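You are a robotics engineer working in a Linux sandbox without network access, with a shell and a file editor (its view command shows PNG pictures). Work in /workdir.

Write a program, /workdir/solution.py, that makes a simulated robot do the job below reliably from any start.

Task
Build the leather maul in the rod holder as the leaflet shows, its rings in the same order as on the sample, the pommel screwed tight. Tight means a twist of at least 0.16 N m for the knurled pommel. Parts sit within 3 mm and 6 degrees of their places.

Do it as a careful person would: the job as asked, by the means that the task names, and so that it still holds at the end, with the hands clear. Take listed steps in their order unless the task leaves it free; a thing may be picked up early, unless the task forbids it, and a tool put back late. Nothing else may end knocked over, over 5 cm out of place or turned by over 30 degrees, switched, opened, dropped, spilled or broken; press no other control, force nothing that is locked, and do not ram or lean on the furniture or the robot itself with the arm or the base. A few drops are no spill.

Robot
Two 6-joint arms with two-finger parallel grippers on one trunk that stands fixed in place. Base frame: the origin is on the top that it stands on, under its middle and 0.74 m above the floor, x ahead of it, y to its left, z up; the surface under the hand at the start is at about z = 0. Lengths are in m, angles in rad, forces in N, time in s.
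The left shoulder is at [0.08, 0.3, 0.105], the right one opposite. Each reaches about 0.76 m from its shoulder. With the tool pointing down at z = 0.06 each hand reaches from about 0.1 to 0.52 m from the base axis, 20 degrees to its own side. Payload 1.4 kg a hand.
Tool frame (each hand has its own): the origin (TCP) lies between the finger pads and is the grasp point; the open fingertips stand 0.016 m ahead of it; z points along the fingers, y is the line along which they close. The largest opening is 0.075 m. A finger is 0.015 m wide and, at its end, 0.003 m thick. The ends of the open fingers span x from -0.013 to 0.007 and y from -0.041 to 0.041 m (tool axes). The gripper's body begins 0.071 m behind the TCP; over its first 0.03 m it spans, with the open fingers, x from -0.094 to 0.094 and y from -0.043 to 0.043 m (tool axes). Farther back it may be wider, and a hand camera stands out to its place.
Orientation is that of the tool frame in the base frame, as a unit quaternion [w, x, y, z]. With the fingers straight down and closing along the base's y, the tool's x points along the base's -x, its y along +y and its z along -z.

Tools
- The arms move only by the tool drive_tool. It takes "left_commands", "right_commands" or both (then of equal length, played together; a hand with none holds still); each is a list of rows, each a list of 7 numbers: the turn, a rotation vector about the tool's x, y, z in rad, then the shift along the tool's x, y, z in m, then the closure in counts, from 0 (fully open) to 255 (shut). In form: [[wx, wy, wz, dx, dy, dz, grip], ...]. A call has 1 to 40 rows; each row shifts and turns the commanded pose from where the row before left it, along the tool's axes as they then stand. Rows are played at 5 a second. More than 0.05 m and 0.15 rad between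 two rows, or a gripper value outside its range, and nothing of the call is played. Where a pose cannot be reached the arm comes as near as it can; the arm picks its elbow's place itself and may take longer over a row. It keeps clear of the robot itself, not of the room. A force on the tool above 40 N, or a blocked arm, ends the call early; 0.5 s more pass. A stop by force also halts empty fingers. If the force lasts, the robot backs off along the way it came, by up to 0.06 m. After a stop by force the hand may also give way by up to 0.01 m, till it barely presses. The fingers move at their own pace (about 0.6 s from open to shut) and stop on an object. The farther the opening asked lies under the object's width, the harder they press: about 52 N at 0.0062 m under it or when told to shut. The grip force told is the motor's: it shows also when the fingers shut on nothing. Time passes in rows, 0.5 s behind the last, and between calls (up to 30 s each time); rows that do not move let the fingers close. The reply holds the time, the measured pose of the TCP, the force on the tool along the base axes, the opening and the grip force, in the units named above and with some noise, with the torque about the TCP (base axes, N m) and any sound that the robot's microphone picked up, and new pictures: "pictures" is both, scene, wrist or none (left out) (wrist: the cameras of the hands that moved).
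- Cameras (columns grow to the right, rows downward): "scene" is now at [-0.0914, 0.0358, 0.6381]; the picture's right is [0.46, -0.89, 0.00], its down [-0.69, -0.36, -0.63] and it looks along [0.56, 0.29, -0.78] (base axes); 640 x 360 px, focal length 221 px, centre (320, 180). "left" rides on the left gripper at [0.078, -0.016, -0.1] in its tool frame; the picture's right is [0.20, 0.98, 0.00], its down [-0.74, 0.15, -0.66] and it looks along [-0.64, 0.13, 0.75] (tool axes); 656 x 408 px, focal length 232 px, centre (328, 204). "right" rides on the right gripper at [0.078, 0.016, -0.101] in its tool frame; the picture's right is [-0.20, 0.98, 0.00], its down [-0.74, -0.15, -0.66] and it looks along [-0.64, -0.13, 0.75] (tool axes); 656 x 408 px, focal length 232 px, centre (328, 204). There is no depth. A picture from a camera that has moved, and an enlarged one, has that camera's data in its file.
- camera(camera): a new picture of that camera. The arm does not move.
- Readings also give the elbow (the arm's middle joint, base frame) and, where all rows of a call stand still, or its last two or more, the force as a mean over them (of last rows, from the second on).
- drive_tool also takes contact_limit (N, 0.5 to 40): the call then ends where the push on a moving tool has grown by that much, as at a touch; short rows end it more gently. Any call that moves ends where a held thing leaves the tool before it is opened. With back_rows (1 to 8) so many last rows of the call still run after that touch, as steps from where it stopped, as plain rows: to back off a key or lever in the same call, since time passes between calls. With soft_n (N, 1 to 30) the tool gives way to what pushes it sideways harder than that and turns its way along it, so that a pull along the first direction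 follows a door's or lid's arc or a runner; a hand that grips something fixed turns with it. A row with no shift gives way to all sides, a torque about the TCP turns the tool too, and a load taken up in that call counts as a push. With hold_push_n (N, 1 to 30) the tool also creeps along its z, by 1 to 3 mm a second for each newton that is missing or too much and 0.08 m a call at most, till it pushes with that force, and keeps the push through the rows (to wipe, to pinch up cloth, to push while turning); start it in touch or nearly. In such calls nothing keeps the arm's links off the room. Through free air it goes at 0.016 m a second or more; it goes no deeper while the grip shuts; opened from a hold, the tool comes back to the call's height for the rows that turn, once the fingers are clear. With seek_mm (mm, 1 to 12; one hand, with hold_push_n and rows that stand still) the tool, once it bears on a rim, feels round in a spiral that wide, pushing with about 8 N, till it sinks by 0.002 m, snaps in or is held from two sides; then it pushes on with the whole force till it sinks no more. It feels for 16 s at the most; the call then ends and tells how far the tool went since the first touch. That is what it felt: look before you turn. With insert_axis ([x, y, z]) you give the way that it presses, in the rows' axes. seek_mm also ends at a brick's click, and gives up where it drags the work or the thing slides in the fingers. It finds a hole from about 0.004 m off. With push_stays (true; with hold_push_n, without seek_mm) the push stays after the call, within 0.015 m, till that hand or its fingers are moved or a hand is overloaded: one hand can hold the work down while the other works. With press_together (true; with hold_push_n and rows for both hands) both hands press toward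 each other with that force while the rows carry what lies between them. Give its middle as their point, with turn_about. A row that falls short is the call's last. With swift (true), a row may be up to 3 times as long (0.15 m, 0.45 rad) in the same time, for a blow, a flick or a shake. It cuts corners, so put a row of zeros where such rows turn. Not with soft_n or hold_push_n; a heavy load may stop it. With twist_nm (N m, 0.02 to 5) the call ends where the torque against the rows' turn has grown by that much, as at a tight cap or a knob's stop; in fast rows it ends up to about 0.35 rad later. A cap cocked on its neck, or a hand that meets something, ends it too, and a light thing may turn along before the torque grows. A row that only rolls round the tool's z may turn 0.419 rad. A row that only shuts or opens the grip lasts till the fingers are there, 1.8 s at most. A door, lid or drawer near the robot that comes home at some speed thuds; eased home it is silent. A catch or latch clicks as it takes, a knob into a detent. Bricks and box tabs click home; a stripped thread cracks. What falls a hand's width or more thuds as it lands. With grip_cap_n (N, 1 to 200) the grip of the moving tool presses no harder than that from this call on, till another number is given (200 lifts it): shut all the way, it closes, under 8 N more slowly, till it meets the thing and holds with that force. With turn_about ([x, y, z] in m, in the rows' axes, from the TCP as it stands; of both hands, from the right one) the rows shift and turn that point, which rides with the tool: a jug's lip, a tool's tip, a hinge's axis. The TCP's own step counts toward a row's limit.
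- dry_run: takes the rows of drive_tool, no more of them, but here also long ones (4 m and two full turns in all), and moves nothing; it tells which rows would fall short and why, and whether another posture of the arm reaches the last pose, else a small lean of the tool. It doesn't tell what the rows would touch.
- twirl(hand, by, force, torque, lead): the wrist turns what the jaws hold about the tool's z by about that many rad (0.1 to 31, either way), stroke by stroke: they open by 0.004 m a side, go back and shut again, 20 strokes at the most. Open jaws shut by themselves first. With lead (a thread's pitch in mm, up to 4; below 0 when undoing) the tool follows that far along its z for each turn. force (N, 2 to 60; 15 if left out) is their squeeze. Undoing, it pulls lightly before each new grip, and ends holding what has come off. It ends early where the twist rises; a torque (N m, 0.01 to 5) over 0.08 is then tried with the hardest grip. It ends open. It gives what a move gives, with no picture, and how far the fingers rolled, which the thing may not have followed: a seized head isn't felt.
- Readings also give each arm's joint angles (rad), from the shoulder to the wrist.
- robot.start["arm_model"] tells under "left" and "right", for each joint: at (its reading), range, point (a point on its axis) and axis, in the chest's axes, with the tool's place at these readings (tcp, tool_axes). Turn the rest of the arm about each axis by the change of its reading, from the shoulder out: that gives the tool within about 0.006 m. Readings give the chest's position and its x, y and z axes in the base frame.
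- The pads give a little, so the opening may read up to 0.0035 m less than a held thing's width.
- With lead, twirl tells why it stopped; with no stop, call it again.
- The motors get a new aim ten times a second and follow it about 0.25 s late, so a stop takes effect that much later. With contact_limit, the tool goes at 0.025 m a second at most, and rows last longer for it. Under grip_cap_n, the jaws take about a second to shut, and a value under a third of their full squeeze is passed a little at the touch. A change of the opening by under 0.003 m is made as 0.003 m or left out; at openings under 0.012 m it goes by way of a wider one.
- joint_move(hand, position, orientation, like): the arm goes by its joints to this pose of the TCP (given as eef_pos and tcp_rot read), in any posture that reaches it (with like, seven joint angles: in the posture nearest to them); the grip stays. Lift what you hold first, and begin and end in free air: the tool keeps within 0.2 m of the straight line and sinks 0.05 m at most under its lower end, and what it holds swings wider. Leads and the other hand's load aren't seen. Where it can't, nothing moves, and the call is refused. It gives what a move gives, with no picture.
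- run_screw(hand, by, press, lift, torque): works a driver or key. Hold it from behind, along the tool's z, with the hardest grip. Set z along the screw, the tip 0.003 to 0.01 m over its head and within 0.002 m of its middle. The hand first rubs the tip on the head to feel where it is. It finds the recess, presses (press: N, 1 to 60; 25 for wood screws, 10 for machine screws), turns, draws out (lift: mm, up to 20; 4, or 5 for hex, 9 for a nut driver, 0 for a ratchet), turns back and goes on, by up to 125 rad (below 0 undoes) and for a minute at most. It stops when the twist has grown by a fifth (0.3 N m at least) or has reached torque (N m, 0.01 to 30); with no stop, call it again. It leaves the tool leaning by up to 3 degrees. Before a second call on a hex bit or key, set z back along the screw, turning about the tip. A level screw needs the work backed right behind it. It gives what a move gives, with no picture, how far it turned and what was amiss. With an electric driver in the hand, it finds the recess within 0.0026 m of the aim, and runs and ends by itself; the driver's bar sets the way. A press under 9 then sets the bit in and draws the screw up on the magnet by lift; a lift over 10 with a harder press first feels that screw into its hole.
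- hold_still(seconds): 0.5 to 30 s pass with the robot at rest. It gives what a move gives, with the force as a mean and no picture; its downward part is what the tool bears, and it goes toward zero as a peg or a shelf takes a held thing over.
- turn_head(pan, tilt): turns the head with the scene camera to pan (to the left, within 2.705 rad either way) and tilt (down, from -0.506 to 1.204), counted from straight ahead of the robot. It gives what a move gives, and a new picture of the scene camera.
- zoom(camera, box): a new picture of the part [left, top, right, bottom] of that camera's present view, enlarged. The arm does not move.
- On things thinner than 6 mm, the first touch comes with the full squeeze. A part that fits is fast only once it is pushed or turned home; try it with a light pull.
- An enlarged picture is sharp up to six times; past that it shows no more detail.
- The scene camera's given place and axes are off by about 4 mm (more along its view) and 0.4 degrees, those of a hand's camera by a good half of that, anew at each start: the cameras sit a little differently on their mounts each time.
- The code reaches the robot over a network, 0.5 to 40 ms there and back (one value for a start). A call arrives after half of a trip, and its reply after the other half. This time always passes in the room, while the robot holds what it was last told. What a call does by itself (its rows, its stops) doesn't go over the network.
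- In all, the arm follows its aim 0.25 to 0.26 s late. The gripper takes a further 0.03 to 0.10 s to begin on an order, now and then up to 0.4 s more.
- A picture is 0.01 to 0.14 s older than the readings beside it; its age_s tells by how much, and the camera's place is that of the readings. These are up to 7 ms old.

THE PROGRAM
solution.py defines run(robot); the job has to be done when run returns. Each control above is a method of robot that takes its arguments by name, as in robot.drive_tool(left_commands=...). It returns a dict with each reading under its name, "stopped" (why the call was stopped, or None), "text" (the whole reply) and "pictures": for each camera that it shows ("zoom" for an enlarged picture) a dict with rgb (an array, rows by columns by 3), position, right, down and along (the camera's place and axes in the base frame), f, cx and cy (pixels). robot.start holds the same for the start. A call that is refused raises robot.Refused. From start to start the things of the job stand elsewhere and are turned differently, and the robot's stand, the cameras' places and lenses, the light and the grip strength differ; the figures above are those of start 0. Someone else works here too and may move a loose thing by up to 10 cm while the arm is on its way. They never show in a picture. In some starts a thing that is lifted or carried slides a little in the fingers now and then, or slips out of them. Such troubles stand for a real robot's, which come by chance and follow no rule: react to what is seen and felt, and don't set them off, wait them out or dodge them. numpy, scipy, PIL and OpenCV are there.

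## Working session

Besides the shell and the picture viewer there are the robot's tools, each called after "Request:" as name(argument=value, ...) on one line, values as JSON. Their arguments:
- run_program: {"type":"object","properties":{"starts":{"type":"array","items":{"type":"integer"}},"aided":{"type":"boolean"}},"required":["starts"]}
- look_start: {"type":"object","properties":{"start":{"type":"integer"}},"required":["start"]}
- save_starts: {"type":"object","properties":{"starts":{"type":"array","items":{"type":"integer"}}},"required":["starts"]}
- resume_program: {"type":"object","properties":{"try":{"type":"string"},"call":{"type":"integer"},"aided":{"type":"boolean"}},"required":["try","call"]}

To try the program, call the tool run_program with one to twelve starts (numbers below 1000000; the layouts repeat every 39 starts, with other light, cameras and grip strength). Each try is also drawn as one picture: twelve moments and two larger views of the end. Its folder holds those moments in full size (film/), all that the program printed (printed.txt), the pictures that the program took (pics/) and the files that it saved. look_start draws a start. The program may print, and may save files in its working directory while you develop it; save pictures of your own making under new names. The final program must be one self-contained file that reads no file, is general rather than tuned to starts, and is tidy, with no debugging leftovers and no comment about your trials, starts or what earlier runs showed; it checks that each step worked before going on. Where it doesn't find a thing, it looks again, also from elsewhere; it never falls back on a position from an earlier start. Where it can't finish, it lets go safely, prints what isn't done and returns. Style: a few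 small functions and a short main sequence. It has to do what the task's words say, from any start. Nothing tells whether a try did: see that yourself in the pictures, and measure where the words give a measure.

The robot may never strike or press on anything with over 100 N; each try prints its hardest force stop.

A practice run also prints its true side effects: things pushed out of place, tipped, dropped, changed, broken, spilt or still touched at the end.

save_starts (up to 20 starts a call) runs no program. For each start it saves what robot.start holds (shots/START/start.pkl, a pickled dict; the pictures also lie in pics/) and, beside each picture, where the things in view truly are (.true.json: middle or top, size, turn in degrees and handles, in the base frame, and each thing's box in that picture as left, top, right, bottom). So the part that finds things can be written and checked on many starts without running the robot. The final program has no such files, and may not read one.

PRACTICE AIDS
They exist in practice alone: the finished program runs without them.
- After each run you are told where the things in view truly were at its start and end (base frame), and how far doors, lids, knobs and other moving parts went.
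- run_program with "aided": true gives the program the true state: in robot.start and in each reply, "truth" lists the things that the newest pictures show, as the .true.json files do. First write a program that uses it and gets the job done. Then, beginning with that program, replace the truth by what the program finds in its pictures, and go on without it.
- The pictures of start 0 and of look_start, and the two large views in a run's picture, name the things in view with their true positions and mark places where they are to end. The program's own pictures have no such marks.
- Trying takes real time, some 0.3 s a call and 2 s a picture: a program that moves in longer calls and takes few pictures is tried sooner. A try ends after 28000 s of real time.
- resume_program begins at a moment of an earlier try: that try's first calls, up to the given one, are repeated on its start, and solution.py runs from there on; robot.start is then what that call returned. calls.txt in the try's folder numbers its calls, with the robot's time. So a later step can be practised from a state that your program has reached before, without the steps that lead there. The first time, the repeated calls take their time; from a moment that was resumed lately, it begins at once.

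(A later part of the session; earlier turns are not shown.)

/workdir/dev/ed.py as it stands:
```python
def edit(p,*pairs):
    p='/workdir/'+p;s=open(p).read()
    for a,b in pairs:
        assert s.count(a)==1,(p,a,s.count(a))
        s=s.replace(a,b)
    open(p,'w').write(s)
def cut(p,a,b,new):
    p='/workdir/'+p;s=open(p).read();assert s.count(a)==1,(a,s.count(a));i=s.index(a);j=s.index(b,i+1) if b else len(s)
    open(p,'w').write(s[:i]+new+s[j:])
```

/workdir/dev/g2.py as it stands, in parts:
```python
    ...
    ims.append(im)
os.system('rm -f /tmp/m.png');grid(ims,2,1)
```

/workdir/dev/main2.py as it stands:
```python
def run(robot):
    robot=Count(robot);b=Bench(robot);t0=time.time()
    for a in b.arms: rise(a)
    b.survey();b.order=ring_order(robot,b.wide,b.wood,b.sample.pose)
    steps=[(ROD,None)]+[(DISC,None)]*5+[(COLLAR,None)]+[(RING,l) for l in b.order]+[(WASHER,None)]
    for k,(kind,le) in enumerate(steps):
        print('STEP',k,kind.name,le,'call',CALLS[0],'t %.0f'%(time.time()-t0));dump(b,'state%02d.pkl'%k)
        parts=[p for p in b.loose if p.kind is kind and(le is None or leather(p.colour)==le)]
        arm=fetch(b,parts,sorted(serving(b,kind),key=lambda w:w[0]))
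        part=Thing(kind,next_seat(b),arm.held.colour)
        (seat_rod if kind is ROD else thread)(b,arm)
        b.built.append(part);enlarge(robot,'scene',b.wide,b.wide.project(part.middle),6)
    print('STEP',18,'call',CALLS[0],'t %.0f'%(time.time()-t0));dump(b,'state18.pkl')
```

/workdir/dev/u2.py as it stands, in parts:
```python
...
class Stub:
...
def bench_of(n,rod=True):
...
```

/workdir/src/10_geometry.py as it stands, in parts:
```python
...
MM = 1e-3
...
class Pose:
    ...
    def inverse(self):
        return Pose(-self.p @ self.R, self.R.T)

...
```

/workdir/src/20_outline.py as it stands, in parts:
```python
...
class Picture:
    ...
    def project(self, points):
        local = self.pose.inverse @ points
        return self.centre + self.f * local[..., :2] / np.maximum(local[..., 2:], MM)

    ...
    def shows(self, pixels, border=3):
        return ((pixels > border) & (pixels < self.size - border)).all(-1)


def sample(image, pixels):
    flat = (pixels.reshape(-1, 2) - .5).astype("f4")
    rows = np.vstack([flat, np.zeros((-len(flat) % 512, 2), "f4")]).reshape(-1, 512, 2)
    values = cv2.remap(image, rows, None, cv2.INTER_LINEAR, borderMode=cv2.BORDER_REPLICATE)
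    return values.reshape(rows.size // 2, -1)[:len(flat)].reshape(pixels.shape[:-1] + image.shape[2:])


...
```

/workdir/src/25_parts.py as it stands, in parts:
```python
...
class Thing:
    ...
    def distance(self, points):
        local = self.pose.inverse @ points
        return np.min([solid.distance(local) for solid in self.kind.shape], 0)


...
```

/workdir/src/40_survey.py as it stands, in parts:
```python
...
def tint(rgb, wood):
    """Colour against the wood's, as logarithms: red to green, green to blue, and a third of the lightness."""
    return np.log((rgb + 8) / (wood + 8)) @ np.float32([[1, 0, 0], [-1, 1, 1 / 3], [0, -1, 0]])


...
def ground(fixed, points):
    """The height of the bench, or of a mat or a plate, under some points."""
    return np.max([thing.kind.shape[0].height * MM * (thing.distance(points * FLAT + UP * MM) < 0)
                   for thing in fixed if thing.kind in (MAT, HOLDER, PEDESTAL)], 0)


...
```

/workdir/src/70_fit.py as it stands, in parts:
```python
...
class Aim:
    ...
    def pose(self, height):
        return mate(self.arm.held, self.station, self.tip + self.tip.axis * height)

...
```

Request:
run_program(starts=[165,164,157,158])

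```text
start 165: the program crashed; ended at 104 s after 56 calls; force stops 0; side effects: ml disc3 is still touched; picture: runs/032_start165/film.png
truly, at the start (base frame, m): rod holder middle [0.31, 0.157, 0.016], turned -90.0 degrees; maul rod middle [0.361, 0.556, 0.114], turned -163.0 degrees; rawhide disc middle [0.254, 0.482, 0.017], turned -90.0 degrees; rawhide disc middle [0.147, 0.404, 0.008], turned -9.0 degrees; rawhide disc middle [0.254, 0.302, 0.017], turned -90.0 degrees; rawhide disc middle [0.301, 0.659, 0.008], turned -67.0 degrees; rawhide disc middle [0.329, 0.347, 0.017], turned -90.0 degrees; brass collar middle [0.449, 0.392, 0.011], turned 128.0 degrees; leather ring middle [0.168, 0.074, 0.005], turned 142.0 degrees; leather ring middle [0.492, -0.145, 0.005], turned -43.0 degrees; leather ring middle [0.375, 0.012, 0.014], turned 69.0 degrees; leather ring middle [0.318, 0.035, 0.014], turned -5.0 degrees; leather ring middle [0.421, -0.25, 0.005], turned 120.0 degrees; leather ring middle [0.24, -0.256, 0.005], turned 156.0 degrees; leather ring middle [0.356, -0.183, 0.014], turned -11.0 degrees; leather ring middle [0.338, -0.047, 0.014], turned 141.0 degrees
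truly, at the end (base frame, m): rod holder middle [0.31, 0.157, 0.016], turned -90.0 degrees; maul rod middle [0.31, 0.157, 0.135], turned 89.0 degrees; rawhide disc middle [0.254, 0.482, 0.017], turned -90.0 degrees; rawhide disc middle [0.147, 0.404, 0.008], turned -9.0 degrees; rawhide disc middle [0.254, 0.302, 0.017], turned -90.0 degrees; rawhide disc middle [0.303, 0.163, 0.29], turned -143.0 degrees; rawhide disc middle [0.329, 0.347, 0.017], turned -90.0 degrees; brass collar middle [0.449, 0.392, 0.011], turned 128.0 degrees; leather ring middle [0.168, 0.074, 0.005], turned 142.0 degrees; leather ring middle [0.492, -0.145, 0.005], turned -43.0 degrees; leather ring middle [0.375, 0.012, 0.014], turned 69.0 degrees; leather ring middle [0.318, 0.035, 0.014], turned -5.0 degrees; leather ring middle [0.421, -0.25, 0.005], turned 120.0 degrees; leather ring middle [0.24, -0.256, 0.005], turned 156.0 degrees; leather ring middle [0.356, -0.183, 0.014], turned -11.0 degrees; leather ring middle [0.338, -0.047, 0.014], turned 141.0 degrees
 see_socket #35 [ 0.07 -0.24 34.75]
  NOTE #36 drive_tool ['the left tool went since the first touch: [0.0013, -0.0014, -0.0081]', 'stopped in row 3 (left hand): it sank and bears again, or is held from two sides; the commanded pose is now the measured one']
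   fit 8 rod q0.66 d [-1.09  1.65 -0.88] tilt 3.3 abs [-0.47  1.47]
   fit 8 holder q0.39 d [-1.29 -0.19 -0.25] tilt 0.2 abs [-1.97  3.62]
  see_socket #38 [ 2.33 -1.85 21.09]
  jaws #39 0.0355
  glide #40 (array([-0.68, -1.29, -0.52]), [-2.0, -2.3, -0.4])
STEP 1 rawhide disc None call 41 t 123
  travel #42 ('left', array([2.53, 0.47, 1.9 ]))
   fit 9 e disc q0.78 d [ 2.19 17.5  11.32] tilt 2.7 abs [-1.55 -2.18]
  glide #44 (array([ 0.41,  0.32, -0.19]), [0.2, 0.7, 0.4])
   fit 10 e disc q0.74 d [-1.67  0.03  0.54] tilt 0.0 abs [-1.57 -2.2 ]
  glide #46 (array([-0.06,  0.85, -1.55]), [-1.0, -1.9, 0.0])
  nudge #49 [-0.03 -0.38 -0.95]
  glide #50 (array([ 0.54, -0.25, -1.25]), [0.4, -2.2, 0.3])
  jaws #51 0.0512
  glide #52 (array([0. , 0.7, 4.9]), [-0.6, 0.6, -1.4])
  travel #53 ('left', array([ 0.49, -0.17, -0.7 ]))
  travel #54 ('right', array([ 0.36, -0.61,  4.5 ]))
   fit 11 e disc q0.74 d [-1.19 -0.31  0.78] tilt 0.6 abs [0.34 0.42]
   fit 11 tip q0.78 d [ 8.47 -8.7   8.27] tilt 2.7 abs [-0.75  2.61]
   fit 12 tip q0.52 d [ 30.66 -14.3   24.93] tilt 7.1 abs [4.63 5.31]
   fit 12 e disc q0.01 d [ 0.27  0.28 -0.13] tilt 0.1 abs [5.8  3.08]
Traceback (most recent call last):
  File "solution.py", line 1445, in run
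    (seat_rod if kind is ROD else thread)(b,arm)
    ~~~~~~~~~~~~~~~~~~~~~~~~~~~~~~~~~~~~~^^^^^^^
  File "solution.py", line 1372, in thread
    aim.approach(bench, options[0][1])
    ~~~~~~~~~~~~^^^^^^^^^^^^^^^^^^^^^^
  File "solution.py", line 1345, in approach
    self.look(.008, 2.2)
    ~~~~~~~~~^^^^^^^^^^^
  File "solution.py", line 1413, in g
    r=f(*a,**k);print(' ',name,'#%d'%CALLS[0],fmt(a,r) if fmt else '');return r
  File "solution.py", line 1318, in look
    self.tip = part @ self.from_side(part, tip, ray, spire, stack)
                      ~~~~~~~~~~~~~~^^^^^^^^^^^^^^^^^^^^^^^^^^^^^^
  File "solution.py", line 1333, in from_side
    raise Trouble("the rod's tip cannot be made out from the side")
<run_path>.Trouble: the rod's tip cannot be made out from the side

start 164: the program crashed; ended at 64 s after 28 calls; force stops 0; side effects: ml rod is still touched; picture: runs/032_start164/film.png
truly, at the start (base frame, m): rod holder middle [0.31, 0.057, 0.016], turned -90.0 degrees; maul rod middle [0.389, 0.483, 0.114], turned 26.0 degrees; rawhide disc middle [0.296, 0.393, 0.017], turned -149.0 degrees; rawhide disc middle [0.195, 0.359, 0.013], turned -15.0 degrees; rawhide disc middle [0.254, 0.202, 0.017], turned -90.0 degrees; rawhide disc middle [0.547, 0.499, 0.008], turned 161.0 degrees; rawhide disc middle [0.329, 0.247, 0.017], turned -90.0 degrees; brass collar middle [0.483, 0.283, 0.005], turned -171.0 degrees; leather ring middle [0.169, -0.031, 0.005], turned 9.0 degrees; leather ring middle [0.352, -0.354, 0.005], turned -32.0 degrees; leather ring middle [0.269, -0.353, 0.005], turned -110.0 degrees; leather ring middle [0.431, -0.045, 0.014], turned 174.0 degrees; leather ring middle [0.289, -0.194, 0.014], turned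 89.0 degrees; leather ring middle [0.278, -0.128, 0.014], turned 174.0 degrees; leather ring middle [0.256, -0.253, 0.014], turned -110.0 degrees; leather ring middle [0.182, -0.199, 0.005], turned 166.0 degrees
truly, at the end (base frame, m): rod holder middle [0.31, 0.057, 0.016], turned -90.0 degrees; maul rod middle [0.307, 0.06, 0.15], turned -28.0 degrees; rawhide disc middle [0.296, 0.393, 0.017], turned -149.0 degrees; rawhide disc middle [0.195, 0.359, 0.013], turned -15.0 degrees; rawhide disc middle [0.254, 0.202, 0.017], turned -90.0 degrees; rawhide disc middle [0.547, 0.499, 0.008], turned 161.0 degrees; rawhide disc middle [0.329, 0.247, 0.017], turned -90.0 degrees; brass collar middle [0.483, 0.283, 0.005], turned -171.0 degrees; leather ring middle [0.169, -0.031, 0.005], turned 9.0 degrees; leather ring middle [0.352, -0.354, 0.005], turned -32.0 degrees; leather ring middle [0.269, -0.353, 0.005], turned -110.0 degrees; leather ring middle [0.431, -0.045, 0.014], turned 174.0 degrees; leather ring middle [0.289, -0.194, 0.014], turned 89.0 degrees; leather ring middle [0.278, -0.128, 0.014], turned 174.0 degrees; leather ring middle [0.256, -0.253, 0.014], turned -110.0 degrees; leather ring middle [0.182, -0.199, 0.005], turned 166.0 degrees
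  travel #4 ('left', array([ 2.43,  0.04, -1.46]))
  travel #4 ('right', array([-0.95,  0.32,  1.3 ]))
   fit 1 sample q0.66 d [0.14 0.7  0.  ] tilt 0.0 abs [0. 0.]
STEP 0 rod None call 14 t 80
  travel #15 ('left', array([2.22, 0.26, 3.7 ]))
   fit 2 rod q0.62 d [16.51  6.24  7.29] tilt 3.7 abs [ 2.93 -1.66]
  glide #17 (array([1.52, 3.23, 4.25]), [-0.2, -0.6, -1.3])
   fit 3 rod q0.47 d [-3.54  0.62 -0.71] tilt 0.1 abs [ 2.86 -1.57]
  glide #19 (array([1.61, 2.25, 2.09]), [-0.5, -0.5, 0.1])
  nudge #21 [-0.21  0.68 -0.02]
  glide #22 (array([ 0.49,  0.58, -1.49]), [-0.7, -1.3, -0.3])
  jaws #23 0.0084
  glide #24 (array([-0.1,  0.7,  3.9]), [1.8, 0.6, -3.5])
   fit 4 rod q0.61 d [-7.3  -0.12  1.99] tilt 0.4 abs [ 2.98 -1.08]
   fit 4 rod q0.59 d [-7.2  -0.13  1.96] tilt 0.4 abs [ 2.93 -1.06]
   fit 4 rod q0.57 d [-7.17 -0.13  1.95] tilt 0.4 abs [ 2.92 -1.06]
   fit 4 rod q0.61 d [-7.34 -0.15  2.01] tilt 0.4 abs [ 2.99 -1.05]
  travel #26 ('left', array([-0.11,  1.98, -1.06]))
  glide #27 (array([1.63, 0.43, 2.44]), [1.3, -0.9, -2.1])
   fit 5 rod q0.31 d [-0.06  1.04  0.13] tilt 2.2 abs [-1.2   0.89]
   fit 5 holder q0.23 d [20.28  6.38  4.74] tilt 4.9 abs [ 4.89 -0.43]
Traceback (most recent call last):
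  File "solution.py", line 1445, in run
    (seat_rod if kind is ROD else thread)(b,arm)
    ~~~~~~~~~~~~~~~~~~~~~~~~~~~~~~~~~~~~~^^^^^^^
  File "solution.py", line 1271, in seat_rod
    holder, miss = see_socket(arm, holder, doubt, zoom)
                   ~~~~~~~~~~^^^^^^^^^^^^^^^^^^^^^^^^^^
  File "solution.py", line 1413, in g
    r=f(*a,**k);print(' ',name,'#%d'%CALLS[0],fmt(a,r) if fmt else '');return r
  File "solution.py", line 1292, in see_socket
    raise Trouble("the rod or the holder is not where it was")
<run_path>.Trouble: the rod or the holder is not where it was

start 157: the program crashed; ended at 67 s after 29 calls; force stops 0; side effects: ml rod is still touched; picture: runs/032_start157/film.png
truly, at the start (base frame, m): rod holder middle [0.31, -0.143, 0.016], turned -90.0 degrees; maul rod middle [0.181, 0.225, 0.114], turned 19.0 degrees; rawhide disc middle [0.437, 0.228, 0.015], turned 137.0 degrees; rawhide disc middle [0.121, 0.087, 0.008], turned -174.0 degrees; rawhide disc middle [0.254, 0.002, 0.017], turned -90.0 degrees; rawhide disc middle [0.329, 0.137, 0.017], turned -90.0 degrees; rawhide disc middle [0.329, 0.047, 0.017], turned -90.0 degrees; brass collar middle [0.309, 0.226, 0.012], turned -179.0 degrees; leather ring middle [0.34, -0.318, 0.014], turned 16.0 degrees; leather ring middle [0.343, -0.551, 0.005], turned 160.0 degrees; leather ring middle [0.15, -0.197, 0.005], turned -155.0 degrees; leather ring middle [0.452, -0.113, 0.005], turned 27.0 degrees; leather ring middle [0.232, -0.567, 0.005], turned -178.0 degrees; leather ring middle [0.213, -0.278, 0.011], turned 31.0 degrees; leather ring middle [0.354, -0.474, 0.014], turned 65.0 degrees; leather ring middle [0.391, -0.401, 0.014], turned -102.0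 degrees
truly, at the end (base frame, m): rod holder middle [0.31, -0.143, 0.016], turned -90.0 degrees; maul rod middle [0.321, -0.136, 0.146], turned 30.0 degrees; rawhide disc middle [0.437, 0.228, 0.015], turned 137.0 degrees; rawhide disc middle [0.121, 0.087, 0.008], turned -174.0 degrees; rawhide disc middle [0.254, 0.002, 0.017], turned -90.0 degrees; rawhide disc middle [0.329, 0.137, 0.017], turned -90.0 degrees; rawhide disc middle [0.329, 0.047, 0.017], turned -90.0 degrees; brass collar middle [0.309, 0.226, 0.012], turned -179.0 degrees; leather ring middle [0.34, -0.318, 0.014], turned 16.0 degrees; leather ring middle [0.15, -0.197, 0.005], turned -155.0 degrees; leather ring middle [0.452, -0.113, 0.005], turned 27.0 degrees; leather ring middle [0.213, -0.278, 0.011], turned 31.0 degrees; leather ring middle [0.246, -0.476, 0.014], turned -33.0 degrees; steel washer middle [0.404, 0.012, 0.021], turned -90.0 degrees; maul parts board middle [0.33, 0.092, 0.013], turned -90.0 degrees; maul leaflet middle [0.595, -0.182, 0.133], turned -88.0 degrees
  travel #4 ('left', array([ 4.65, -0.16, -1.94]))
  travel #4 ('right', array([ 2.86,  0.87, -0.01]))
   fit 1 sample q0.69 d [-0.39  0.01  0.  ] tilt 0.0 abs [0. 0.]
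STEP 0 rod None call 14 t 83
  travel #15 ('right', array([ 6.85, -0.58, -1.24]))
   fit 2 rod q0.74 d [  8.57 -13.64  -3.06] tilt 1.4 abs [-0.61  1.37]
  glide #17 (array([-0.37,  3.87,  0.4 ]), [-0.2, -2.3, 0.5])
   fit 3 rod q0.80 d [-3.29  3.6  -1.62] tilt 1.0 abs [0.26 1.9 ]
  glide #19 (array([-0.37,  3.11, -2.28]), [-0.5, -1.3, 1.0])
  nudge #22 [ 0.62 -0.13 -0.53]
  glide #23 (array([ 3.91,  1.58, -1.15]), [0.4, -2.9, -1.0])
  jaws #24 0.0095
  glide #25 (array([0.2, 1.8, 8.4]), [0.7, 2.0, -4.5])
   fit 4 rod q0.58 d [2.93 3.53 2.21] tilt 0.3 abs [0.35 2.64]
   fit 4 rod q0.58 d [2.92 3.53 2.22] tilt 0.3 abs [0.34 2.63]
   fit 4 rod q0.53 d [2.93 3.52 2.2 ] tilt 0.3 abs [0.35 2.67]
   fit 4 rod q0.52 d [2.95 3.57 2.2 ] tilt 0.3 abs [0.33 2.62]
  travel #27 ('right', array([ -3.77,  -0.44, -13.5 ]))
  glide #28 (array([-14.16,  -7.83, -34.2 ]), [0.8, -0.4, 2.9])
   fit 5 rod q0.22 d [ 0.47 -1.13 -2.95] tilt 1.2 abs [-7.66 -3.87]
   fit 5 holder q0.00 d [0. 0. 0.] tilt 0.0 abs [0. 0.]
Traceback (most recent call last):
  File "solution.py", line 1445, in run
    (seat_rod if kind is ROD else thread)(b,arm)
    ~~~~~~~~~~~~~~~~~~~~~~~~~~~~~~~~~~~~~^^^^^^^
  File "solution.py", line 1271, in seat_rod
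    holder, miss = see_socket(arm, holder, doubt, zoom)
                   ~~~~~~~~~~^^^^^^^^^^^^^^^^^^^^^^^^^^
  File "solution.py", line 1413, in g
    r=f(*a,**k);print(' ',name,'#%d'%CALLS[0],fmt(a,r) if fmt else '');return r
  File "solution.py", line 1292, in see_socket
    raise Trouble("the rod or the holder is not where it was")
<run_path>.Trouble: the rod or the holder is not where it was

start 158: the program crashed; ended at 59 s after 25 calls; force stops 0; side effects: ml rod is still touched; picture: runs/032_start158/film.png
truly, at the start (base frame, m): rod holder middle [0.31, 0.157, 0.016], turned -90.0 degrees; maul rod middle [0.404, 0.486, 0.125], turned -90.0 degrees; rawhide disc middle [0.28, 0.516, 0.017], turned 102.0 degrees; rawhide disc middle [0.288, 0.434, 0.017], turned -80.0 degrees; rawhide disc middle [0.161, -0.03, 0.008], turned -16.0 degrees; rawhide disc middle [0.493, 0.642, 0.008], turned 174.0 degrees; rawhide disc middle [0.329, 0.347, 0.017], turned -90.0 degrees; brass collar middle [0.401, 0.419, 0.014], turned 88.0 degrees; leather ring middle [0.112, -0.112, 0.005], turned -72.0 degrees; leather ring middle [0.335, 0.026, 0.014], turned 70.0 degrees; leather ring middle [0.254, -0.196, 0.014], turned 180.0 degrees; leather ring middle [0.407, 0.109, 0.005], turned 84.0 degrees; leather ring middle [0.439, 0.219, 0.005], turned 172.0 degrees; leather ring middle [0.498, -0.177, 0.005], turned 138.0 degrees; leather ring middle [0.291, -0.118, 0.014], turned -135.0 degrees; leather ring middle [0.175, -0.109, 0.005], turned 166.0 degrees
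truly, at the end (base frame, m): rod holder middle [0.31, 0.157, 0.016], turned -90.0 degrees; maul rod middle [0.408, 0.486, 0.178], turned -88.0 degrees; rawhide disc middle [0.28, 0.516, 0.017], turned 102.0 degrees; rawhide disc middle [0.288, 0.434, 0.017], turned -80.0 degrees; rawhide disc middle [0.161, -0.03, 0.008], turned -16.0 degrees; rawhide disc middle [0.493, 0.642, 0.008], turned 174.0 degrees; rawhide disc middle [0.329, 0.347, 0.017], turned -90.0 degrees; brass collar middle [0.401, 0.419, 0.014], turned 88.0 degrees; leather ring middle [0.112, -0.112, 0.005], turned -72.0 degrees; leather ring middle [0.335, 0.026, 0.014], turned 70.0 degrees; leather ring middle [0.254, -0.196, 0.014], turned 180.0 degrees; leather ring middle [0.407, 0.109, 0.005], turned 84.0 degrees; leather ring middle [0.439, 0.219, 0.005], turned 172.0 degrees; leather ring middle [0.498, -0.177, 0.005], turned 138.0 degrees; leather ring middle [0.291, -0.118, 0.014], turned -135.0 degrees; leather ring middle [0.175, -0.109, 0.005], turned 166.0 degrees
  travel #4 ('left', array([ 3.82,  1.45, -0.51]))
  travel #4 ('right', array([ 0.42,  3.2 , -0.26]))
   fit 1 sample q0.47 d [-2.88 -1.54  0.  ] tilt 0.0 abs [0. 0.]
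STEP 0 rod None call 14 t 82
  travel #15 ('left', array([2.75, 0.1 , 2.04]))
   fit 2 rod q0.55 d [-14.68  11.18   0.37] tilt 7.9 abs [ 7.39 -0.89]
  glide #17 (array([2.02, 2.8 , 2.98]), [0.7, -1.1, 0.2])
   fit 3 rod q0.42 d [5.2  1.78 0.82] tilt 0.7 abs [ 8.05 -0.93]
  glide #19 (array([0.96, 0.79, 1.  ]), [-1.8, -0.4, -0.6])
  nudge #21 [ 0.67 -0.49  1.41]
  glide #22 (array([ 1.17,  1.41, -0.94]), [-0.2, -0.7, -0.9])
  jaws #23 0.0092
  glide #24 (array([-0.6, -0.6,  2.2]), [1.6, 1.2, -2.9])
   fit 4 rod q0.24 d [ 2.42 -3.65 -7.66] tilt 1.4 abs [ 9.54 -0.81]
   fit 4 rod q0.23 d [ 1.31 -3.61 -6.99] tilt 0.8 abs [ 9.03 -0.94]
   fit 4 rod q0.25 d [ 2.68 -3.83 -8.09] tilt 2.7 abs [10.84 -0.41]
   fit 4 rod q0.26 d [ 4.79 -3.58 -8.89] tilt 0.5 abs [ 8.58 -0.71]
Traceback (most recent call last):
  File "solution.py", line 1445, in run
    (seat_rod if kind is ROD else thread)(b,arm)
    ~~~~~~~~~~~~~~~~~~~~~~~~~~~~~~~~~~~~~^^^^^^^
  File "solution.py", line 1258, in seat_rod
    measure_rod(arm)
    ~~~~~~~~~~~^^^^^
  File "solution.py", line 1205, in measure_rod
    raise Trouble("the rod cannot be made out in the fingers")
<run_path>.Trouble: the rod cannot be made out in the fingers
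```

```bash
cd /workdir && cat > dev/v.py <<'E'
import sys,cv2,glob,os,numpy as np
# usage: v.py cols scale run_start:n,n ...
cols,scale=int(sys.argv[1]),float(sys.argv[2]);ims=[]
for a in sys.argv[3:]:
    r,ns=a.split(':');r,st=r.split('_');d=glob.glob(f'/workdir/runs/{int(r):03d}_start{st}')[0]
    for n in ns.split(','):
        f=f'{d}/dbg{int(n):03d}.jpg' if n.isdigit() else glob.glob(f'{d}/pics/{int(n[1:]):03d}_*.png')[0]
        im=cv2.imread(f);cv2.putText(im,f'{st}:{n}',(4,20),0,.7,(255,255,0),2);ims.append(im)
M=np.zeros((408*((len(ims)+cols-1)//cols),656*cols,3),'u1')
for k,i in enumerate(ims): i=i[:408,:656];M[k//cols*408:k//cols*408+i.shape[0],k%cols*656:k%cols*656+i.shape[1]]=i
os.system('rm -f /tmp/m.png');cv2.imwrite('/tmp/m.png',cv2.resize(M,None,fx=scale,fy=scale,interpolation=cv2.INTER_AREA))
E
python dev/v.py 3 .8 32_165:7,11,12 32_164:2,3,5 32_157:4,5 32_158:2,3,4; grep -v "^ *File\|^  *[~^]" runs/032_start165/printed.txt | head -30
```

```text
  travel #4 ('left', array([ 3.25,  0.24, -2.06]))
  travel #4 ('right', array([-3.88,  1.25,  3.13]))
   fit 1 sample q0.62 d [ 0.01 -0.15  0.  ] tilt 0.0 abs [0. 0.]
STEP 0 rod None call 14 t 84
  travel #15 ('left', array([-0.26,  0.79,  1.18]))
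   fit 2 rod q0.66 d [ 2.47  1.93 11.07] tilt 6.9 abs [0.04 6.54]
  glide #17 (array([ 2.48, -0.37,  1.98]), [0.1, 0.9, -0.5])
   fit 3 rod q0.45 d [-0.49  2.02 -5.02] tilt 1.3 abs [1.05 7.36]
  glide #19 (array([0.85, 0.79, 1.03]), [-1.9, -1.1, -0.8])
  nudge #21 [-0.04 -0.01 -0.37]
  glide #22 (array([1.77, 1.19, 0.58]), [-0.5, -0.2, 0.2])
  jaws #23 0.0092
  glide #24 (array([0. , 0.8, 4.5]), [1.7, 0.3, -3.5])
   fit 4 rod q0.60 d [ 6.1  11.26 10.66] tilt 5.4 abs [-0.96  3.05]
   fit 4 rod q0.58 d [ 6.18 11.54 10.62] tilt 5.6 abs [-0.95  2.87]
   fit 4 rod q0.60 d [ 6.15 11.27 10.65] tilt 5.4 abs [-1.01  3.06]
   fit 4 rod q0.60 d [ 6.11 11.25 10.66] tilt 5.4 abs [-0.98  3.05]
  travel #26 ('left', array([ 1.  , -1.69, -1.38]))
  glide #27 (array([ 2.29, -0.51,  0.62]), [0.2, -0.4, -2.0])
   fit 5 rod q0.68 d [-0.64 -0.73  0.23] tilt 0.3 abs [ 0.73 -0.22]
   fit 5 holder q0.67 d [  4.14 -10.45  12.76] tilt 3.7 abs [-1.86  3.15]
  see_socket #28 [-6.01  8.43 41.52]
  nudge #31 [ 0.31 -0.19  0.6 ]
   fit 6 rod q0.67 d [ 0.38 -0.35  0.44] tilt 0.1 abs [-1.66  2.57]
   fit 6 holder q0.58 d [-0.9   0.06  0.93] tilt 0.2 abs [-1.85  3.37]
  see_socket #32 [ 0.9  -0.33 36.85]
  nudge #34 [-0.35  0.12 -0.03]
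   fit 7 rod q0.69 d [-0.05  0.08 -0.52] tilt 0.1 abs [-1.09  2.58]
   fit 7 holder q0.55 d [ 0.24  0.17 -0.27] tilt 0.1 abs [-1.86  3.42]
  see_socket #35 [ 0.07 -0.24 34.75]
```

View /tmp/m.png

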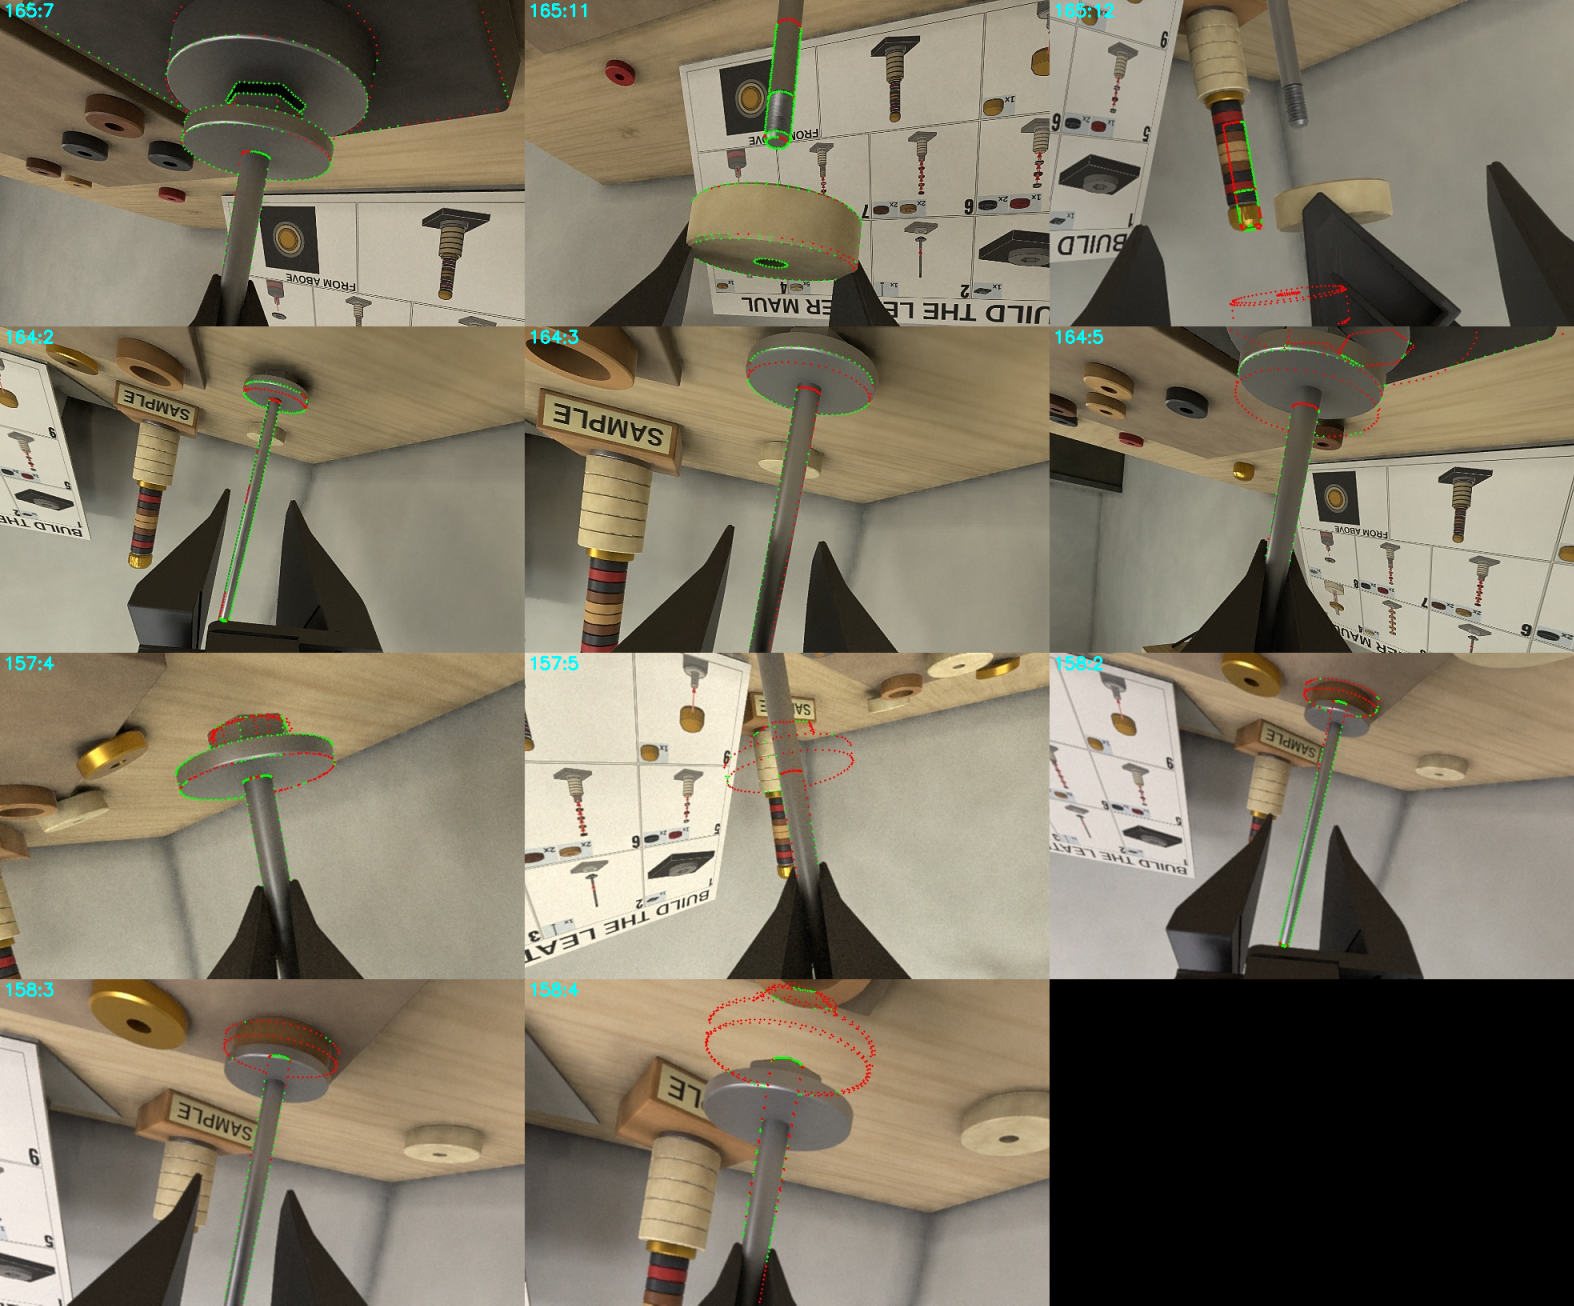

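```bash
cd /workdir/dev
cat > h1.py <<'E'
from u2 import *
W={k:[] for k in('scene','left','right')}
for n in range(39):
    st=Stub(n).start;b=bench_of(n)
    spots=np.mgrid[0:.55:.01,-.7:.7:.01,0:1].reshape(3,-1).T;spots=spots[(b.top.distance(spots)<MM)&(ground(b.fixed,spots)==0)]
    for k in W:
        p=Picture(st['pictures'][k]);px=p.project(spots);c=sample(p.rgb.astype('f4'),px[p.shows(px)&((p.pose.inverse@spots)[:,2]>0)]);t=tint(c,np.ones(3)*128)
        ok=(c.min(1)>40)&(t[:,1]>.15)
        W[k].append(np.median(t[ok],0) if ok.sum()>30 else [np.nan]*3)
for k in W: a=np.array(W[k]);print(k,np.nanmean(a,0),np.nanstd(a,0),np.nanmin(a,0),np.nanmax(a,0),np.nanstd(a-np.array(W['scene']),0))
E
python h1.py; cd ..; python dev/v.py 3 .8 32_164:4 32_165:2,3,4,8,9
```

```text
scene [0.13 0.28 0.01] [0.03 0.03 0.04] [ 0.07  0.19 -0.15] [0.19 0.34 0.06] [0. 0. 0.]
left [ 0.14  0.29 -0.  ] [0.04 0.03 0.04] [ 0.04  0.22 -0.09] [0.22 0.35 0.1 ] [0.04 0.03 0.05]
right [0.13 0.28 0.01] [0.04 0.03 0.04] [ 0.01  0.21 -0.06] [0.2  0.34 0.11] [0.04 0.03 0.04]
```

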